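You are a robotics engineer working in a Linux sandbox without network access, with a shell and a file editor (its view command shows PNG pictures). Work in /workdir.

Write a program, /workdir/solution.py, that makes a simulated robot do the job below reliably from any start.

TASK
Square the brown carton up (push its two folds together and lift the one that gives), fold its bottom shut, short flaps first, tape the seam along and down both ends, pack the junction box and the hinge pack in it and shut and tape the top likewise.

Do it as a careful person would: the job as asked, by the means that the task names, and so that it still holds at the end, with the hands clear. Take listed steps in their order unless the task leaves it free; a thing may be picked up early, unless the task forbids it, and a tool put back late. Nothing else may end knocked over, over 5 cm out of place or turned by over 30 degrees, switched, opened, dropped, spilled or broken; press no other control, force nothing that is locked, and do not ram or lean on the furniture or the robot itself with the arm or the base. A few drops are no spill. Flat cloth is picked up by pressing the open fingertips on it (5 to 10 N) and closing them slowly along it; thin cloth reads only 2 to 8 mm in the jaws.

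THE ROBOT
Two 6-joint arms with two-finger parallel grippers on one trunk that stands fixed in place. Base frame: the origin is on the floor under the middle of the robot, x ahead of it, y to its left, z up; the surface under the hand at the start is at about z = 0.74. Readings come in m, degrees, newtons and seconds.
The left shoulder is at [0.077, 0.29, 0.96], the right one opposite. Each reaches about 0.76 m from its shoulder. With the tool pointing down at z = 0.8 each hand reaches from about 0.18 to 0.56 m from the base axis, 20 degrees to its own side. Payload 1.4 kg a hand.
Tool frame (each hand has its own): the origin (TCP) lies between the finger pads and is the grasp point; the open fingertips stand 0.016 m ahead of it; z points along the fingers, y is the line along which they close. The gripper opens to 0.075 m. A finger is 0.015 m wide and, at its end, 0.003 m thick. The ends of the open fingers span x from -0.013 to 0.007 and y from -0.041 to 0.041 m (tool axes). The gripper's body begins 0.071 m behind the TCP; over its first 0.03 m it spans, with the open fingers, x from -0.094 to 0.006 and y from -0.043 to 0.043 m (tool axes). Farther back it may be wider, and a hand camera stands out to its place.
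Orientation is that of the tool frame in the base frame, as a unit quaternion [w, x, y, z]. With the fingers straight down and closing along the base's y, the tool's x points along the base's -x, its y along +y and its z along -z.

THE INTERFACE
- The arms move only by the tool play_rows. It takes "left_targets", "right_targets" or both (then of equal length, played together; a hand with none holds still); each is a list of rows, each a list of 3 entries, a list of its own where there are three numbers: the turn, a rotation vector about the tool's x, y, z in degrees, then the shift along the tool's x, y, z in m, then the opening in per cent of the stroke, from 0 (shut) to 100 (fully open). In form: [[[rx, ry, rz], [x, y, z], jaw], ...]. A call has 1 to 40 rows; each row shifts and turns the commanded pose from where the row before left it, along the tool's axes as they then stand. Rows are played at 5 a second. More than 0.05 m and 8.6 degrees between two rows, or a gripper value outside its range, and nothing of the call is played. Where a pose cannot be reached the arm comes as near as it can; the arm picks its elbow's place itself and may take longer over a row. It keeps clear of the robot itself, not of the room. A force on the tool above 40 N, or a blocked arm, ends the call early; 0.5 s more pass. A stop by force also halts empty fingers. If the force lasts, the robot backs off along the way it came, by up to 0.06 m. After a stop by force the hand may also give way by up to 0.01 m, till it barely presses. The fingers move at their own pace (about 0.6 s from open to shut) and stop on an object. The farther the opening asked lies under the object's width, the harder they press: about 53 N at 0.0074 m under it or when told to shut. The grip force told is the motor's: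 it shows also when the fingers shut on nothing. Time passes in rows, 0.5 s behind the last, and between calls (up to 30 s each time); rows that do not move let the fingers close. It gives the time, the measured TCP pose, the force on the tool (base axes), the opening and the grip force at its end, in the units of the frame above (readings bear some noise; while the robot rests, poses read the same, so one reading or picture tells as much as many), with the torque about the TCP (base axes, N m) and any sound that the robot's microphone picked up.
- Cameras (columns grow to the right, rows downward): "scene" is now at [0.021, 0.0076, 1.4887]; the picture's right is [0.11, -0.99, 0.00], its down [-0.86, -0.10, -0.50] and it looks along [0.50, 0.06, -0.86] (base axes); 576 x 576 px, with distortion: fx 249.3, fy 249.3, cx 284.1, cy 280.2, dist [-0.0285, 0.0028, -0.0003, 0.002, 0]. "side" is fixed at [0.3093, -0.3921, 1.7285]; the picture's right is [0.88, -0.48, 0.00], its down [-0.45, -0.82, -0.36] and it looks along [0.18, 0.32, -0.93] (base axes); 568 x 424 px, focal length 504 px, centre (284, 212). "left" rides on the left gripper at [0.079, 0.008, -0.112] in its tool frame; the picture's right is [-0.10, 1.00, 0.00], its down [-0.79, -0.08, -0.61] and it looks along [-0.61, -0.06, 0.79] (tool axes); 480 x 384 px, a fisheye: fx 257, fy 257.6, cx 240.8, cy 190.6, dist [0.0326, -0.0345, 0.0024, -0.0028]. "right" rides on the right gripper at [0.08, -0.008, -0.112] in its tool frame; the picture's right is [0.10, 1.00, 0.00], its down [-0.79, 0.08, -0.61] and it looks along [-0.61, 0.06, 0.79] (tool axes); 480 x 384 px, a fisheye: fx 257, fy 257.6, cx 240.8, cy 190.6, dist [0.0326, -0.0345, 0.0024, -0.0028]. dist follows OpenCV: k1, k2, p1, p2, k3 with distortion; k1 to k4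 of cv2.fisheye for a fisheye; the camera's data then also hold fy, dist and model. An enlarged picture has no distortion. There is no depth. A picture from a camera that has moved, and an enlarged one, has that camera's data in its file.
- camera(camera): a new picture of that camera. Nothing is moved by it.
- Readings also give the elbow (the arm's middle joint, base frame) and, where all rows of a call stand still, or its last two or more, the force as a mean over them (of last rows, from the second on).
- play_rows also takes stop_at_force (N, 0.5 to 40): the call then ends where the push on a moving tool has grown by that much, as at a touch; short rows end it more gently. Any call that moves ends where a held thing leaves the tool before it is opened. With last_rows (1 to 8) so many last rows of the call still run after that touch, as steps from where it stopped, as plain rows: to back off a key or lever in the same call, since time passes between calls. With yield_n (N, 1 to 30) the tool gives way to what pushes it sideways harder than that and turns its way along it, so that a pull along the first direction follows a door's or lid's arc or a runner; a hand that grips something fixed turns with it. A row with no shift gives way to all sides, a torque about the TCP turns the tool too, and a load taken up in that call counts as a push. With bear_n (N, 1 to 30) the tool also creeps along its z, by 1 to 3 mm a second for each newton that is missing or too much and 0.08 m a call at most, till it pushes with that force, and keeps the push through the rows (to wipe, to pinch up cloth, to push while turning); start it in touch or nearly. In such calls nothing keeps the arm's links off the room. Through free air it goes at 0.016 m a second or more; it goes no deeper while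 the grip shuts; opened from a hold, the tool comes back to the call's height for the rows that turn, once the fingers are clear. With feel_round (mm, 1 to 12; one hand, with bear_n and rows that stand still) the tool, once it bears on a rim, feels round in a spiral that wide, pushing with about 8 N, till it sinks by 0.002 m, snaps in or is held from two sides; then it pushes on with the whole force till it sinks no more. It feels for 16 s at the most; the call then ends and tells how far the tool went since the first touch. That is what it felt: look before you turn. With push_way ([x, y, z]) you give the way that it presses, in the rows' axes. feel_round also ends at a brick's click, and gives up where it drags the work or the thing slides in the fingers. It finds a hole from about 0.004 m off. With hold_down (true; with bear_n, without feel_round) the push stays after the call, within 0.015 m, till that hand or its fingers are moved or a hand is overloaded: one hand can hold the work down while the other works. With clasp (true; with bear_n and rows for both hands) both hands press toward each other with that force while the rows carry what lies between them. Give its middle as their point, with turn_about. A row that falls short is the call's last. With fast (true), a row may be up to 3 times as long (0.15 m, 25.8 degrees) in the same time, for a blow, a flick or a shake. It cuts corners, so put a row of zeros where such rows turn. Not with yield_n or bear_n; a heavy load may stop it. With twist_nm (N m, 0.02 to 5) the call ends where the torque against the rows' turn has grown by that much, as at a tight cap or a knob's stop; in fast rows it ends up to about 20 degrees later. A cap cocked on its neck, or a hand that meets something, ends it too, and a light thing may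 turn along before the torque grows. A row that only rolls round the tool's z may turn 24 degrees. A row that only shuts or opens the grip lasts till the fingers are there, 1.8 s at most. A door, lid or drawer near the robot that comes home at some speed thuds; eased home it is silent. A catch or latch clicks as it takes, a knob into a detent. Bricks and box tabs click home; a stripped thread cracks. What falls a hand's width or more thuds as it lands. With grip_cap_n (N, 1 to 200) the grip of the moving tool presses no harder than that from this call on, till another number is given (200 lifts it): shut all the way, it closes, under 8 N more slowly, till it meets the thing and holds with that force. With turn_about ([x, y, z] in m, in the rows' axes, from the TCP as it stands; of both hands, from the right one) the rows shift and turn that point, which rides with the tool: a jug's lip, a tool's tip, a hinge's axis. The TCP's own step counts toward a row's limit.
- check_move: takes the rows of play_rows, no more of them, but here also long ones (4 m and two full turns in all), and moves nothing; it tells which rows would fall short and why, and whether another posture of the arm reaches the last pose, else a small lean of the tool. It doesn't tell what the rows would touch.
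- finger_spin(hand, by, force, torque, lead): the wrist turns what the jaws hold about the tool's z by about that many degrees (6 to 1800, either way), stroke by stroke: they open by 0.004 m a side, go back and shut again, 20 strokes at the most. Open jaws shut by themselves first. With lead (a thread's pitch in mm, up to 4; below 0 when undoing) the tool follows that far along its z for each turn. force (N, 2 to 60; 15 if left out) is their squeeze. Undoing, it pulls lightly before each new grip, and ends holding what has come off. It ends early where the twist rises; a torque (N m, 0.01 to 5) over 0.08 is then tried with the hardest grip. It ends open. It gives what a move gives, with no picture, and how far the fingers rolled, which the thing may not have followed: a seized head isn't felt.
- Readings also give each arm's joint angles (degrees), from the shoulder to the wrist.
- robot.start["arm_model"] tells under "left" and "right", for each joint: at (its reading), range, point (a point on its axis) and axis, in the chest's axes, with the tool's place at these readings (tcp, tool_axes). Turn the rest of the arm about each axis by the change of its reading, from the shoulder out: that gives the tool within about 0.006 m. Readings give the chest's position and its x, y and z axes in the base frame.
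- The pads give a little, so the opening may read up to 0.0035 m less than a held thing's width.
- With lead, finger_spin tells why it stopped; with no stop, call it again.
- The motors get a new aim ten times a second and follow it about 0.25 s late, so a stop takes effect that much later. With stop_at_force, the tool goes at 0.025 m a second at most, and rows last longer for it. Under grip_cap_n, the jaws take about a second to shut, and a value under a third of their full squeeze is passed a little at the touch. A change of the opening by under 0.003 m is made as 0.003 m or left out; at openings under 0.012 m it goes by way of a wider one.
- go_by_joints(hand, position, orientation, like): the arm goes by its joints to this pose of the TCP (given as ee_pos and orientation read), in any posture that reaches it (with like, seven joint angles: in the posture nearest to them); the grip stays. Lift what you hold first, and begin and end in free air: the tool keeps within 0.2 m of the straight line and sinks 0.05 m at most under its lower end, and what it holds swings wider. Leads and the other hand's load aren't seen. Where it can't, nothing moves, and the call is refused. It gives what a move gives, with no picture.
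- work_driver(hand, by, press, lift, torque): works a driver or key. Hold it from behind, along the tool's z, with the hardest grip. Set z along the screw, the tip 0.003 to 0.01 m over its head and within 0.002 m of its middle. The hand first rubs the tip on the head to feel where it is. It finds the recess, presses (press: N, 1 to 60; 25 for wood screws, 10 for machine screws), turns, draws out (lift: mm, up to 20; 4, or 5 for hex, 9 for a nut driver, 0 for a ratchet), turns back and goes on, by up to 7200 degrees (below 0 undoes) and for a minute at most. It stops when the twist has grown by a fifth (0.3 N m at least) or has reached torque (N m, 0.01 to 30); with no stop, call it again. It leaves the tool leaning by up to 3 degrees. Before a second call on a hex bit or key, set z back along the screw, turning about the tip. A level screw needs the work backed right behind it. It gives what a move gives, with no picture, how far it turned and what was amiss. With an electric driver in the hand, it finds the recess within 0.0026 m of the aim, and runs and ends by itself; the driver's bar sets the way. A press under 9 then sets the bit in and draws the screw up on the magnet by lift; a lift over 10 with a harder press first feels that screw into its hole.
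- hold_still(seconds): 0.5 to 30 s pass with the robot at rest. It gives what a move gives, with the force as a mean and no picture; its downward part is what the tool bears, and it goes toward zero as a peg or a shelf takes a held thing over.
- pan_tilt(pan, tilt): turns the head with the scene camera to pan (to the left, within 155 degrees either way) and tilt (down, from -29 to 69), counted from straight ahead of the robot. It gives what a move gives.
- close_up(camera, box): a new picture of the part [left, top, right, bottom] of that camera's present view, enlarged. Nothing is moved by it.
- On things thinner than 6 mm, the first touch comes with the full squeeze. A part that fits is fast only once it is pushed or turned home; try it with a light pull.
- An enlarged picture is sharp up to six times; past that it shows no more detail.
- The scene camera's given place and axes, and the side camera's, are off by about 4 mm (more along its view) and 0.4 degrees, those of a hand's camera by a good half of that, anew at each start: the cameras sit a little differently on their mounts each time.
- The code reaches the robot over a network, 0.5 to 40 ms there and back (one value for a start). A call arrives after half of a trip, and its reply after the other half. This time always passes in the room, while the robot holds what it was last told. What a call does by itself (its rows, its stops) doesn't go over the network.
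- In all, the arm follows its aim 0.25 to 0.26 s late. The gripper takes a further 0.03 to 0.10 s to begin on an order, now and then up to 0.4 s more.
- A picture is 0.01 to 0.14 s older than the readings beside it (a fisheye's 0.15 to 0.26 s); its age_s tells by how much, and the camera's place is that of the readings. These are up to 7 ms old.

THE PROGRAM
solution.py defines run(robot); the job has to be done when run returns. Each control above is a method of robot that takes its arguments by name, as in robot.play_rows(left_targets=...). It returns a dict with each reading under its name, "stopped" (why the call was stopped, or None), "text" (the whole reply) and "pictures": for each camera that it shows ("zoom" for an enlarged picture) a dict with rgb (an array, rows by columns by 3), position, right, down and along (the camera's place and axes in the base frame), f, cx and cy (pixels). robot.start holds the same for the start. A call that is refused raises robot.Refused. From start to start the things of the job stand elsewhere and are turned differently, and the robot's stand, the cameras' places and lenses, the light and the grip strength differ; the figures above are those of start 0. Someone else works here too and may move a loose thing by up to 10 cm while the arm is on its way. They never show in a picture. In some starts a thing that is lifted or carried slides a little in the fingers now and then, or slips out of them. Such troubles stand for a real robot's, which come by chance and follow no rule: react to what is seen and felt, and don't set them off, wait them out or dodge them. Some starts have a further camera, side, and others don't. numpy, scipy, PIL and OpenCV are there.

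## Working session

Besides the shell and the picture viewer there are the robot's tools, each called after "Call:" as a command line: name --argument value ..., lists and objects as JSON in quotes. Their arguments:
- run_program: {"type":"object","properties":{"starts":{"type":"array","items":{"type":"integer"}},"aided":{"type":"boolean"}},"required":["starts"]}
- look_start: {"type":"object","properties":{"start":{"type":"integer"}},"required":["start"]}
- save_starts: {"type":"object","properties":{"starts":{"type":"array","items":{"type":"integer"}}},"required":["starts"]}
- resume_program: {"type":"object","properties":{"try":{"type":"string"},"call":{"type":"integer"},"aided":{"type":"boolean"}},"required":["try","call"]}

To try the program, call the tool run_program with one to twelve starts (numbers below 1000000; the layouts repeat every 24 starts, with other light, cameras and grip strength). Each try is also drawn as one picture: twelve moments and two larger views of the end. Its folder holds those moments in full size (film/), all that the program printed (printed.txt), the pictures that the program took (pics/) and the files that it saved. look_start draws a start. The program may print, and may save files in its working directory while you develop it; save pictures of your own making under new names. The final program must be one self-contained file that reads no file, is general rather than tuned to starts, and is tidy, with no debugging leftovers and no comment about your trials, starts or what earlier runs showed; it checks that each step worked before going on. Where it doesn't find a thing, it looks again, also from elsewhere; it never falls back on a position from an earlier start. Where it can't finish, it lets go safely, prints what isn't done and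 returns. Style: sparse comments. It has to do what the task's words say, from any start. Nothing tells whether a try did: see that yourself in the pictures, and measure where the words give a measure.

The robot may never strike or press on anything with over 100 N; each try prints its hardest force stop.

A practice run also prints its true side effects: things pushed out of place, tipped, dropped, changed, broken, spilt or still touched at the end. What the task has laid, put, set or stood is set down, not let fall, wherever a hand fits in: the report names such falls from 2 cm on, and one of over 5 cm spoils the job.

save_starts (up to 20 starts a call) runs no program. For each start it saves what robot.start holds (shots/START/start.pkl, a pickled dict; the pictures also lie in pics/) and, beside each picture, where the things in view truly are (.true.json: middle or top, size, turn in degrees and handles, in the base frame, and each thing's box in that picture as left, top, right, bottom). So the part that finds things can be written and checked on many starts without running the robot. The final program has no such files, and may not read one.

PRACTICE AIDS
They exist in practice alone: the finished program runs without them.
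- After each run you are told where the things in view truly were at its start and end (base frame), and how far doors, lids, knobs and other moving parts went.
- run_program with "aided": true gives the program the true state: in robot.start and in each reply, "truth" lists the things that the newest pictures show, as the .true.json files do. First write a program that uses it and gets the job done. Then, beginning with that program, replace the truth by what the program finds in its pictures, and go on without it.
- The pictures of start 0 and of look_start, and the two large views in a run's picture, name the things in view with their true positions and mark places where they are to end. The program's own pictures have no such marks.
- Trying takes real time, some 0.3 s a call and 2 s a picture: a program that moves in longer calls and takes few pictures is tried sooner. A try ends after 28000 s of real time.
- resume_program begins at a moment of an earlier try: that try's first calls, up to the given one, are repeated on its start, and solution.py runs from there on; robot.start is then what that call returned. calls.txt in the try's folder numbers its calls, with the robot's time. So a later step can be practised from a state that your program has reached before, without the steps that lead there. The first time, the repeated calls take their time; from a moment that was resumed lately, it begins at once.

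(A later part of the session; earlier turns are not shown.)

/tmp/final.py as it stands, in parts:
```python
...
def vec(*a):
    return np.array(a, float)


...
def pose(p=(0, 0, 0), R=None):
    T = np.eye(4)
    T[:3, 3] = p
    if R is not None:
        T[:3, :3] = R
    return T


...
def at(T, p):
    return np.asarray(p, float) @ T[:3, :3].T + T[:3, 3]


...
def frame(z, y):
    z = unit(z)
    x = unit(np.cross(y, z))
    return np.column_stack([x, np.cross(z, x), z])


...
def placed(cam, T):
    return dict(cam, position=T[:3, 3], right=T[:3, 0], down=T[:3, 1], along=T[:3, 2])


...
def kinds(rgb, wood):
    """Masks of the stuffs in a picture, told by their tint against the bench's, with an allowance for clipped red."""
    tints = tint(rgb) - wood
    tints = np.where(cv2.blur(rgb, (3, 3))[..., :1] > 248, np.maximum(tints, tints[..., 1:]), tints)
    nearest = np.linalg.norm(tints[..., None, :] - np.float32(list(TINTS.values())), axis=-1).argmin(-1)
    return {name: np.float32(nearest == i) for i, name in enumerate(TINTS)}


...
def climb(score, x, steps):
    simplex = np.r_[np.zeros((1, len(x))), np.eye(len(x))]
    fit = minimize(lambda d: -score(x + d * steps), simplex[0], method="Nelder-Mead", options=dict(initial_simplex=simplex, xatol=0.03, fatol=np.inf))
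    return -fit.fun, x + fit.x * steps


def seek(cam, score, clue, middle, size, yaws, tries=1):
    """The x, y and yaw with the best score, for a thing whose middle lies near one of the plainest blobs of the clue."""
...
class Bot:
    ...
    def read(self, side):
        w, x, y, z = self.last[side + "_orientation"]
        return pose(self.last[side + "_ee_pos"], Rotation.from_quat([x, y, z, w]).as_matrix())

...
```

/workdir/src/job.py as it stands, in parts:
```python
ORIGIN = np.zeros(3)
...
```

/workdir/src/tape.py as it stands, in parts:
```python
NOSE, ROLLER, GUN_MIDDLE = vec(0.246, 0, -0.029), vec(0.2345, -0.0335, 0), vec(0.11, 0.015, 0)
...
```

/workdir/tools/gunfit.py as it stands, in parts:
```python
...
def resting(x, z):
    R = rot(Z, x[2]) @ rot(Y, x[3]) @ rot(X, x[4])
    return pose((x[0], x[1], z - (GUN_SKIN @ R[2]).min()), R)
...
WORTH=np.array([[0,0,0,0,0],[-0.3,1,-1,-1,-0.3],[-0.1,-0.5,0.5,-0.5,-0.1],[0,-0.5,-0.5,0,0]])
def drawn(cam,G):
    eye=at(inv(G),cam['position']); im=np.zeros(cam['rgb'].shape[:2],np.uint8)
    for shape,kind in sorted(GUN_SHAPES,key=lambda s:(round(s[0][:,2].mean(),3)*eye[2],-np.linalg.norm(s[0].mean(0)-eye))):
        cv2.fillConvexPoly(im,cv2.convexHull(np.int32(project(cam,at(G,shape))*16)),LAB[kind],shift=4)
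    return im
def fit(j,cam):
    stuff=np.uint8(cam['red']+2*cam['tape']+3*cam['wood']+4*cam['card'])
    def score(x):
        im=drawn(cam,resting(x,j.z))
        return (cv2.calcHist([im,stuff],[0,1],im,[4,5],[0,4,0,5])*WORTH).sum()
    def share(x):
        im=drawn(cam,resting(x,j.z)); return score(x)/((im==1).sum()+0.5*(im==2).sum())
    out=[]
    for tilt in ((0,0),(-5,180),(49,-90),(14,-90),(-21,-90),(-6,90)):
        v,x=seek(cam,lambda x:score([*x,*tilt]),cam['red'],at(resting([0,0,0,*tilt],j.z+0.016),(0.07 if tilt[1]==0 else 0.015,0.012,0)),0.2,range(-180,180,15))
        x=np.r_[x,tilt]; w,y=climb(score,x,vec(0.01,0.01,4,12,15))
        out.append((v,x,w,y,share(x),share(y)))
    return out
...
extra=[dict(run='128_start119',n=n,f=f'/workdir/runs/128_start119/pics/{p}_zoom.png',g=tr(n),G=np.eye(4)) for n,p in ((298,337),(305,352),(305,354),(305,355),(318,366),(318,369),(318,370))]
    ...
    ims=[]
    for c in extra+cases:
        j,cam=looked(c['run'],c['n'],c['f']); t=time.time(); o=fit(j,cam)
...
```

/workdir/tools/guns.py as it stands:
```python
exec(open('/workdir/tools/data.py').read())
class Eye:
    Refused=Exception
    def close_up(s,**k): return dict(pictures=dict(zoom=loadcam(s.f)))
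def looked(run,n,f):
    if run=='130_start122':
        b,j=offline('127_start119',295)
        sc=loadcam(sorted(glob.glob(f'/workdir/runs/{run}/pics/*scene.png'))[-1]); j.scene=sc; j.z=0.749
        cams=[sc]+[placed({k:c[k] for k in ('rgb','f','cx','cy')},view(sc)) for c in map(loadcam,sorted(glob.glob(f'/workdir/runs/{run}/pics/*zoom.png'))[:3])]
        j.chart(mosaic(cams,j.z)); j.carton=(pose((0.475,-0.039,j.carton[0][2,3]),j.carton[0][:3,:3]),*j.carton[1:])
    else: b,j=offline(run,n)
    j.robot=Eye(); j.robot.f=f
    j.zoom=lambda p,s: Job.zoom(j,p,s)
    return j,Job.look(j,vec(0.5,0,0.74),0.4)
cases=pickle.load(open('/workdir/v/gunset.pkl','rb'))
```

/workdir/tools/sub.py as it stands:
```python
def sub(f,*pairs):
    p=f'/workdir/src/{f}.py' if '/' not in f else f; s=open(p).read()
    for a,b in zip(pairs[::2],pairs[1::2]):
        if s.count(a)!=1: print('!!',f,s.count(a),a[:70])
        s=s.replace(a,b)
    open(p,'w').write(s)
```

View /workdir/v/a.png

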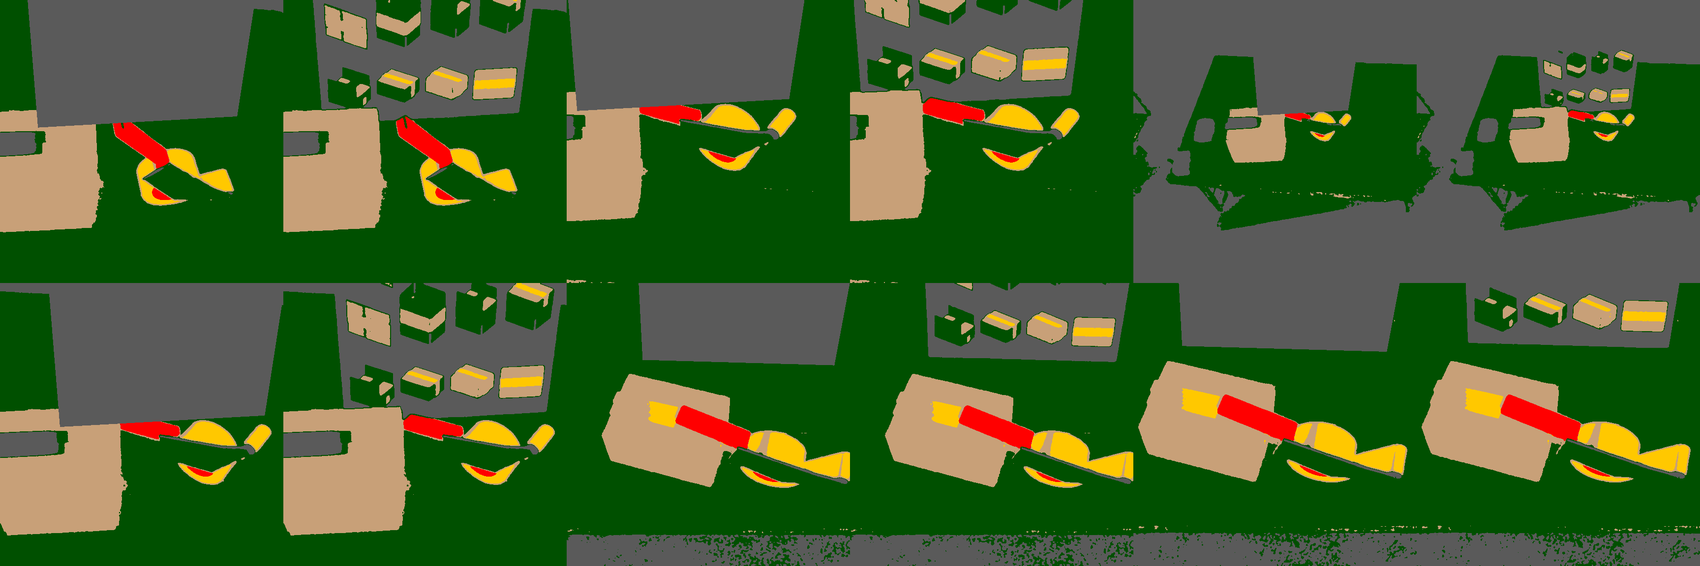

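```bash
cd /workdir; python3 - <<'E'
exec(open('tools/sub.py').read())
sub('/workdir/tools/gunfit.py',"""    stuff=np.uint8(cam['red']+2*cam['tape']+3*cam['wood']+4*cam['card'])""","""    k=kinds(cam['rgb'],j.wood); cam=dict(cam,**k); stuff=np.uint8(k['red']+2*k['tape']+3*k['wood']+4*k['card'])""","for c in extra+cases:","for c in extra+[c for c in cases if c['run']>'124']:")
E
python3 tools/gunfit.py
```

```text
128_start119 298 tilt 92 flat 0.38 r180 free 0.79 gain 2.69 [ 49. -89.] vs old  vs true [ -2.   6. -27.] [  0.   6. -27.] 1.8s
128_start119 305 tilt 90 flat 0.07 r180 free 0.36 gain 6.56 [ 28. -44.] vs old  vs true [-89.  23.  97.] [ 7. 12. 24.] 1.8s
128_start119 305 tilt 90 flat 0.04 r180 free 0.20 gain 3.91 [ 38. -30.] vs old  vs true [-105.   34.  120.] [15. 45. 38.] 1.7s
128_start119 305 tilt 90 flat 0.04 r180 free 0.32 gain 7.76 [  3. 130.] vs old  vs true [-24.  24.  28.] [13. -3. 18.] 1.8s
128_start119 318 tilt 0 flat 0.58 r0 free 0.58 gain 1.00 [-0.  1.] vs old  vs true [-4.  4. -4.] [-4.  4. -4.] 1.6s
128_start119 318 tilt 0 flat 0.49 r0 free 0.49 gain 1.00 [-0. -0.] vs old  vs true [-4.  4. -4.] [-3.  3. -4.] 1.5s
128_start119 318 tilt 0 flat 0.57 r0 free 0.57 gain 1.00 [0. 0.] vs old  vs true [-5.  4. -4.] [-4.  4. -4.] 1.6s
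130_start122 0 tilt 90 flat 0.34 r180 free 0.80 gain 3.49 [ 16. -90.] vs old  vs true [-14.  -4.  16.] [-7.  1.  2.] 1.6s
130_start122 0 tilt 90 flat 0.34 r180 free 0.85 gain 3.71 [ 16. -89.] vs old  vs true [-13.  -5.  14.] [-8.  0.  1.] 1.6s
130_start122 0 tilt 90 flat 0.33 r180 free 0.85 gain 3.77 [ 16. -90.] vs old  vs true [-14.  -5.  15.] [-8.  1.  1.] 1.7s
130_start122 0 tilt 90 flat 0.39 r180 free 0.84 gain 3.31 [ 18. -89.] vs old  vs true [-16.  -4.  20.] [-8.  2.  3.] 1.7s
126_start100 163 tilt 0 flat 0.90 r0 free 0.90 gain 1.00 [-1. -1.] vs old [-0. -0.  0.  0.] vs true [10.  2. -4.] [10.  3. -3.] 1.9s
126_start103 217 tilt 0 flat 0.93 r0 free 0.92 gain 1.00 [-0. -0.] vs old [ 0.  0. -0. -0.] vs true [17. -1. -5.] [17.  0. -4.] 2.2s
126_start105 178 tilt 0 flat 0.90 r0 free 0.90 gain 1.01 [-0. -0.] vs old [-0.  0. -0. -1.] vs true [11.  1. -0.] [11.  2.  0.] 2.0s
126_start105 279 tilt 174 flat 0.87 r180 free 0.88 gain 1.00 [ -5. 180.] vs old [ 2. -1. -7.  9.] vs true [8. 4. 2.] [8. 3. 1.] 1.6s
126_start105 290 tilt 175 flat 0.88 r180 free 0.88 gain 1.00 [ -5. 181.] vs old [  1.  -2. -12.   7.] vs true [ 8.  2. -2.] [7. 3. 0.] 1.7s
126_start107 197 tilt 0 flat 0.92 r0 free 0.92 gain 1.00 [-0.  0.] vs old [-0.  0. -1. -0.] vs true [ 7. -3. -7.] [ 7. -3. -6.] 2.2s
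126_start107 299 tilt 0 flat 0.93 r0 free 0.94 gain 1.02 [-0. -3.] vs old [0. 1. 1. 1.] vs true [ 6.  5. -5.] [ 7.  5. -5.] 1.9s
126_start97 179 tilt 0 flat 0.91 r0 free 0.91 gain 1.00 [0. 0.] vs old [-0.  0. -0. -0.] vs true [-3.  1.  2.] [-3.  2.  2.] 1.9s
126_start97 198 tilt 0 flat 0.29 r0 free 0.79 gain 1.13 [ 40. -66.] vs old [  60.  168. -118. -121.] vs true [ 11.  99. 132.] [-28.  26.  60.] 1.8s
126_start97 284 tilt 0 flat 0.91 r0 free 0.91 gain 1.00 [-0. -1.] vs old [-0.  0. -0. -1.] vs true [-3.  1.  2.] [-4.  1.  2.] 1.9s
126_start98 184 tilt 0 flat 0.91 r0 free 0.91 gain 1.00 [-0. -0.] vs old [-0.  0.  0.  0.] vs true [11. -6. -9.] [11. -6. -8.] 2.1s
126_start98 470 tilt 0 flat 0.90 r0 free 0.89 gain 1.00 [-0. -1.] vs old [ 0.  0.  0. -0.] vs true [11. -7. -8.] [11. -8. -8.] 2.2s
126_start99 199 tilt 0 flat 0.90 r0 free 0.90 gain 1.00 [ 0. -0.] vs old [-0. -0. -0. -0.] vs true [-2.  4.  1.] [-2.  4.  1.] 2.1s
126_start99 308 tilt 0 flat 0.89 r0 free 0.89 gain 1.00 [ 1. -0.] vs old [-0.  0. -0. -0.] vs true [-3.  8.  5.] [-3.  7.  3.] 1.9s
127_start110 178 tilt 0 flat 0.90 r0 free 0.90 gain 1.00 [-0. -0.] vs old [-0.  0.  0. -1.] vs true [ 5. -1. -7.] [ 5. -1. -7.] 2.0s
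127_start113 436 tilt 0 flat 0.92 r0 free 0.92 gain 1.00 [0. 0.] vs old [-0.  1.  0. -1.] vs true [2. 4. 2.] [1. 3. 2.] 2.1s
127_start113 520 tilt 0 flat 0.92 r0 free 0.91 gain 1.00 [-0. -0.] vs old [-0.  0. -0. -0.] vs true [2. 4. 2.] [2. 4. 2.] 1.9s
127_start116 190 tilt 0 flat 0.91 r0 free 0.91 gain 1.00 [-0. -0.] vs old [ 0. -0.  0. -0.] vs true [ 6. -2.  1.] [ 5. -2.  1.] 2.0s
127_start118 163 tilt 0 flat 0.88 r0 free 0.88 gain 1.01 [-1. -1.] vs old [ 0.  0.  0. -1.] vs true [ 6. -2. -6.] [ 6. -2. -4.] 1.9s
127_start118 266 tilt 0 flat 0.89 r0 free 0.89 gain 1.00 [-0. -1.] vs old [-0.  0. -0. -1.] vs true [ 6. -2. -5.] [ 6. -3. -5.] 2.1s
127_start118 608 tilt 0 flat 0.89 r0 free 0.89 gain 1.00 [0. 0.] vs old [ 0.  0.  0. -1.] vs true [ 6. -2. -6.] [ 6. -2. -6.] 2.1s
127_start119 189 tilt 0 flat 0.83 r0 free 0.83 gain 1.00 [ 0. -0.] vs old [-0.  1. -0. -1.] vs true [ 6.  5. -3.] [ 6.  6. -4.] 2.0s
127_start119 295 tilt 90 flat 0.38 r180 free 0.83 gain 2.76 [ 49. -89.] vs old [ 5. -1. -1.  1.] vs true [-3.  4. -5.] [-1.  5. -5.] 1.8s
127_start119 485 tilt 90 flat 0.24 r180 free 0.89 gain 5.36 [ 49. -89.] vs old [  50.    0. -384. -219.] vs true [-5.  4. -5.] [-2.  4. -5.] 1.7s
127_start119 512 tilt 90 flat 0.25 r180 free 0.90 gain 5.17 [ 49. -89.] vs old [  52.   -1. -389. -206.] vs true [-29. -26.  13.] [-15. -13.  -1.] 1.7s
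127_start119 522 tilt 90 flat 0.25 r180 free 0.87 gain 7.15 [ 49. -90.] vs old [ -35.  -15. -498. -148.] vs true [-4.  4. -5.] [-2.  4. -5.] 1.8s
```

View /workdir/v/a.png

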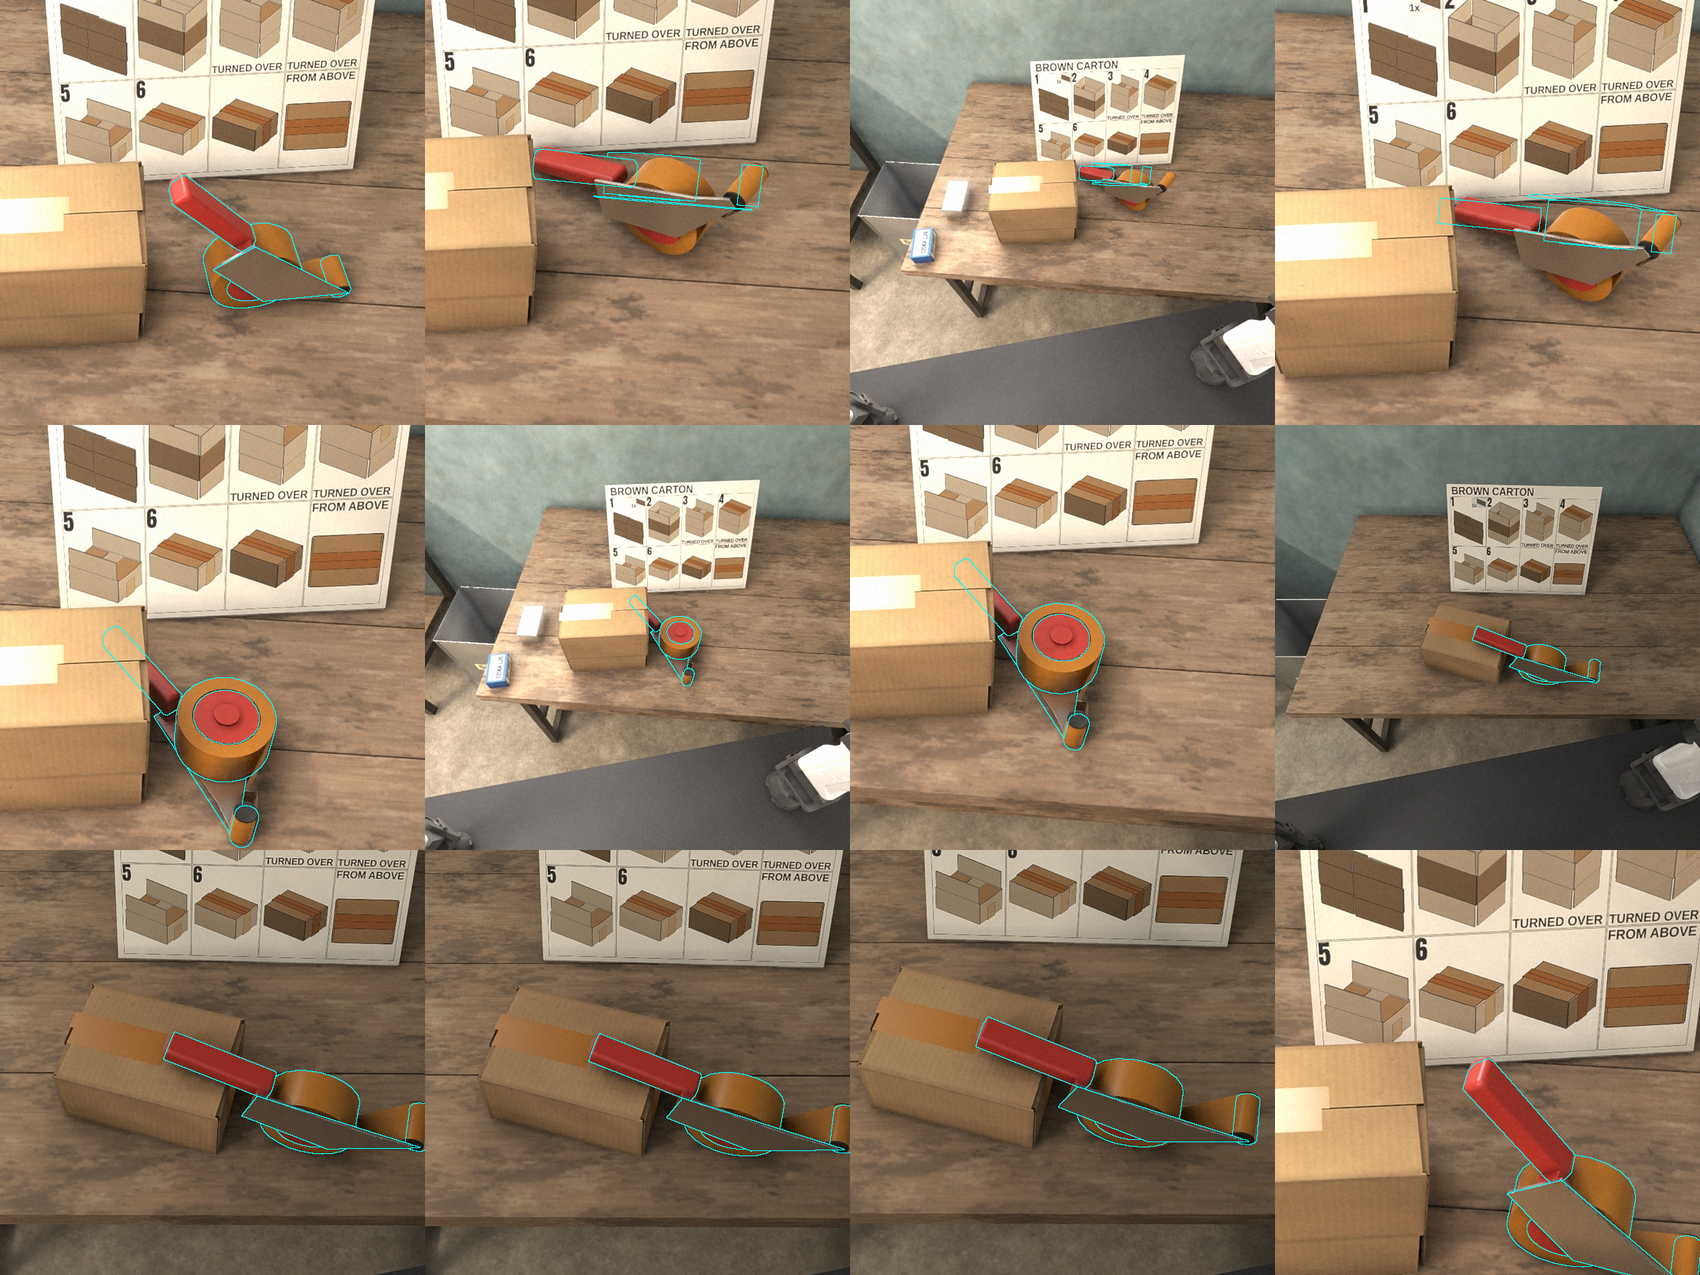

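```bash
cd /workdir; cat > /tmp/syn.py <<'E'
__name__='x'
exec(open('/workdir/tools/gunfit.py').read())
j,cam0=looked(extra[0]['run'],298,extra[0]['f'])
rng=np.random.default_rng(0)
def synth(x):
    G=resting(x,j.z); c=at(G,(0.08,0,0))+rng.normal(0,0.02,3); a=c-cam0['position']; d=np.linalg.norm(a)
    cam=placed(dict(cam0,f=576*d/0.45,cx=288,cy=288),pose(cam0['position'],frame(a/d,-X)))
    im=drawn(cam,G); return G,dict(cam,red=np.float32(im==1)),np.uint8(np.where(im==0,3,im))
def fit2(cam,stuff,size,tilts,again):
    def score(x):
        im=drawn(cam,resting(x,j.z))
        return (cv2.calcHist([im,stuff],[0,1],im,[4,5],[0,4,0,5])*WORTH).sum()
    out=[]
    for tilt in tilts:
      for mid in ((0.07,) if tilt[1]==0 else again):
        v,x=seek(cam,lambda x:score([*x,*tilt]),cam['red'],at(resting([0,0,0,*tilt],j.z+0.016*(tilt[1]==0)),(mid,mid/5,0)),0.2 if mid>0.05 else size,range(-180,180,15))
        out.append(climb(score,np.r_[x,tilt],vec(0.01,0.01,4,12,15)))
    return climb(score,max(out,key=lambda o:o[0])[1],-vec(0.01,0.01,4,12,15))[1]
T6=((0,0),(-5,180),(49,-90),(14,-90),(-21,-90),(-6,90))
tests=[(0,0),(-5,180),(49,-90),(16,-90),(35,-90),(-21,-90),(-6,90),(15,90),(25,0),(25,180),(-25,0),(20,-50)]
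S=[[synth([rng.uniform(.3,.6),rng.uniform(-.7,-.15),rng.uniform(-180,180),*t]) for _ in range(6)] for t in tests]
for size,tilts,again in eval(sys.argv[1]):
    t=time.time()
    print(size,len(tilts),again,[sum(abs(at(resting(fit2(cam,st,size,tilts,again),j.z)-G,[ORIGIN,NOSE])).max()<0.008 for G,cam,st in row) for row in S],round((time.time()-t)/72,1),flush=True)
E
(python3 /tmp/syn.py "[(0.2,T6,(0.015,)),(0.1,T6,(0.0,))]" & python3 /tmp/syn.py "[(0.1,T6,(0.0,0.06)),(0.06,T6,(0.0,0.06))]"; wait) 2>&1 | sed 's/np.int64//g'
```

```text
Traceback (most recent call last):
  File "/tmp/syn.py", line 22, in <module>
    for size,tilts,again in eval(sys.argv[1]):
                                 ^^^
NameError: name 'sys' is not defined. Did you forget to import 'sys'?
Traceback (most recent call last):
  File "/tmp/syn.py", line 22, in <module>
    for size,tilts,again in eval(sys.argv[1]):
                                 ^^^
NameError: name 'sys' is not defined. Did you forget to import 'sys'?
```

```bash
cd /workdir; sed -i '1i import sys' /tmp/syn.py; (python3 /tmp/syn.py "[(0.2,T6,(0.015,)),(0.1,T6,(0.0,))]" & python3 /tmp/syn.py "[(0.1,T6,(0.0,0.06)),(0.06,T6,(0.0,0.06))]"; wait) 2>&1 | sed 's/np.int64//g'
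```

```text
0.2 6 (0.015,) [(6), (5), (6), (5), (6), (6), (6), (5), (6), (4), (4), (6)] 1.9
0.1 6 (0.0, 0.06) [(6), (6), (6), (6), (5), (6), (6), (5), (6), (4), (6), (6)] 3.2
0.1 6 (0.0,) [(6), (6), (6), (6), (5), (6), (6), (5), (5), (2), (6), (5)] 1.7
0.06 6 (0.0, 0.06) [(6), (6), (6), (6), (5), (6), (6), (6), (6), (5), (5), (6)] 3.1
```

```bash
cd /workdir; grep -n "GUN_RED\|GUN_POSTURES\|GUN_PARTS\|GUN_HULL" src/*.py | cut -c1-90; grep -n "def down" -A5 src/kin.py; cat tools/final.py | head -70; cat src/box.py
```

```text
src/job.py:12:GUN_POSTURES = pose(Z * 0.029), pose(Z * 0.023, rot(X, 180)), pose(Z * 0.168
src/job.py:13:GUN_PARTS = (ORIGIN, (0.064, 0.013, 0.016)), ((0.126, 0.027, 0), (0.055, 0.0
src/job.py:14:GUN_RED = [np.r_[CUBE * (0.0625, 0.012, 0.01), CUBE * (0.0625, 0.007, 0.015)
src/job.py:143:        weight, (handle, hub), (flat, overturned, standing), found = cam["r
src/job.py:148:        roll = GUN_PARTS[1][0] + CUBE * GUN_PARTS[1][1]
src/move.py:17:        return [self.leaflet] + [(self.G @ pose(p), vec(*half)) for p, half
src/tape.py:5:GUN_HULL = np.array([p + corner * half for p, half in GUN_PARTS for corner i
src/tape.py:36:        butt = np.minimum(GUN_RED[0], (-0.01, 1, 1))
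src/tape.py:52:        self.H, bot.load["right"], bot.cargo["right"] = H, (3.3, at(H, GUN_
src/tape.py:171:        bot.load["right"], bot.cargo["right"] = (3.3, at(H, GUN_MIDDLE)), 
src/tape.py:197:        posture, spots = GUN_POSTURES[up < 0], grid(self.z)[120:440:24, 40
src/tape.py:204:        points = carried(places, GUN_HULL)
src/tape.py:208:        head = [(pose(p), vec(*half)) for p, half in GUN_PARTS[1:]]
143:def down(yaw=0, lean=0, toward=None):
144-    """The tool pointing down, its camera toward the robot at yaw 0, then leaned toward a heading."""
145-    return rot(rot(Z, yaw if toward is None else toward) @ Y, -lean) @ rot(Z, yaw) @ frame(-Z, Y)
146-
147-
148-def arc(radius, deg):
"""Builds the clean single file from src."""
import ast, re, sys
parts = 'kin eye box plan bot job move goods square turn shut tape work main'.split()
src = ''.join(open(f'/workdir/src/{p}.py').read() for p in parts)
DEBUG = {'st', 'gst', 'gs', 'gh', 'gt', 'gv', 'gd', 'snap', 'print', 'cv2.imwrite', 'self.after'}
def debug(n):
    if isinstance(n, ast.Expr):
        v = n.value.values[-1] if isinstance(n.value, ast.BoolOp) else n.value
        return isinstance(v, ast.Call) and ast.unparse(v.func) in DEBUG
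    if isinstance(n, ast.Assign): return ast.unparse(n.targets[0]) in ('self.shots', 'self.match')
    if isinstance(n, ast.If): return not n.orelse and all(map(debug, n.body))
    return isinstance(n, ast.FunctionDef) and n.name == 'after'
cuts = []
def walk(n):
    if isinstance(n, ast.FunctionDef) and n.name == 'run': return
    if debug(n): return cuts.append(n)
    for c in ast.iter_child_nodes(n): walk(c)
walk(ast.parse(src))
lines = src.split('\n')
for n in sorted(cuts, key=lambda n: (-n.lineno, -n.col_offset)):
    head, tail = lines[n.lineno - 1][:n.col_offset], lines[n.end_lineno - 1][n.end_col_offset:]
    new = head.rstrip('; ') + tail if head.strip() else head + tail.lstrip('; ')
    lines[n.lineno - 1:n.end_lineno + isinstance(n, ast.FunctionDef)] = [new] if new.strip() else []
out = re.sub(r'\n{4,}', '\n\n\n', '\n'.join(lines)).strip() + '\n'
tree = ast.parse(out)
open(sys.argv[1] if len(sys.argv) > 1 else '/workdir/solution.py', 'w').write(out)
for f in ast.walk(tree):
    if isinstance(f, ast.FunctionDef):
        names = [n for n in ast.walk(f) if isinstance(n, ast.Name)]
        un = ({n.id for n in names if isinstance(n.ctx, ast.Store)} | {a.arg for a in f.args.args}) - {n.id for n in names if isinstance(n.ctx, ast.Load)} - {'_', 'self'}
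        if un: print('unused', f.name, un)
for name in set(re.findall(r'(?:def|class) (\w+)', out)) | set(re.findall(r'\b[A-Z][A-Z_]{2,}\b', out)) | set(re.findall(r'self\.(\w+)', out)):
    if len(re.findall(rf'\b{name}\b', out)) < 2 and f'cv2.{name}' not in out: print('once', name)
L = out.split('\n'); print(len(L), 'lines;', *[(w, sum(len(l) > w for l in L)) for w in (120, 140, 160, 180)], 'semicolons', [i + 1 for i, l in enumerate(L) if ';' in l and '"""' not in l])


LONG, SHORT, FLAP, BOARD = 0.2, 0.14, 0.0714, 0.0035
CREASES = (0.0456, 0.0418)
HEIGHT = CREASES[0] + BOARD / 2


def boards(angle, flaps):
    """The carton's walls, bottom flaps and top flaps as (pose, half sizes); x runs along a long wall, y from bottom to top."""
    c, s = arc(SHORT, angle)
    a, b = vec(-LONG - c, 0, -SHORT) / 2, vec(LONG - c, 0, -SHORT) / 2
    ring = [a, b, b + vec(c, 0, s), a + vec(c, 0, s), a]
    walls, lids = [], []
    for i in range(4):
        along = unit(ring[i + 1] - ring[i])
        W = pose((ring[i] + ring[i + 1]) / 2, frame(np.cross(along, Y), Y)) @ pose(-Z * BOARD / 2)
        walls.append((W, vec((LONG, SHORT)[i % 2] / 2, CREASES[i % 2], BOARD / 2)))
    for i, bend in enumerate(flaps):
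        (W, half), end = walls[i % 4], 1 if i > 3 else -1
        lids.append((W @ pose(Y * end * half[1], rot(X, end * bend)) @ pose(Y * end * FLAP / 2), vec(half[0] - 0.003, FLAP / 2, BOARD / 2)))
    return walls + lids


def upended(K, angle, flaps):
    """The same carton, its other end counted as the top."""
    return K @ pose(R=rot(Z, 180)), 180 - angle, flaps[[4, 7, 6, 5, 0, 3, 2, 1]]


def bent(flaps, changes):
    return np.array([changes.get(i, a) for i, a in enumerate(flaps)], float)
```

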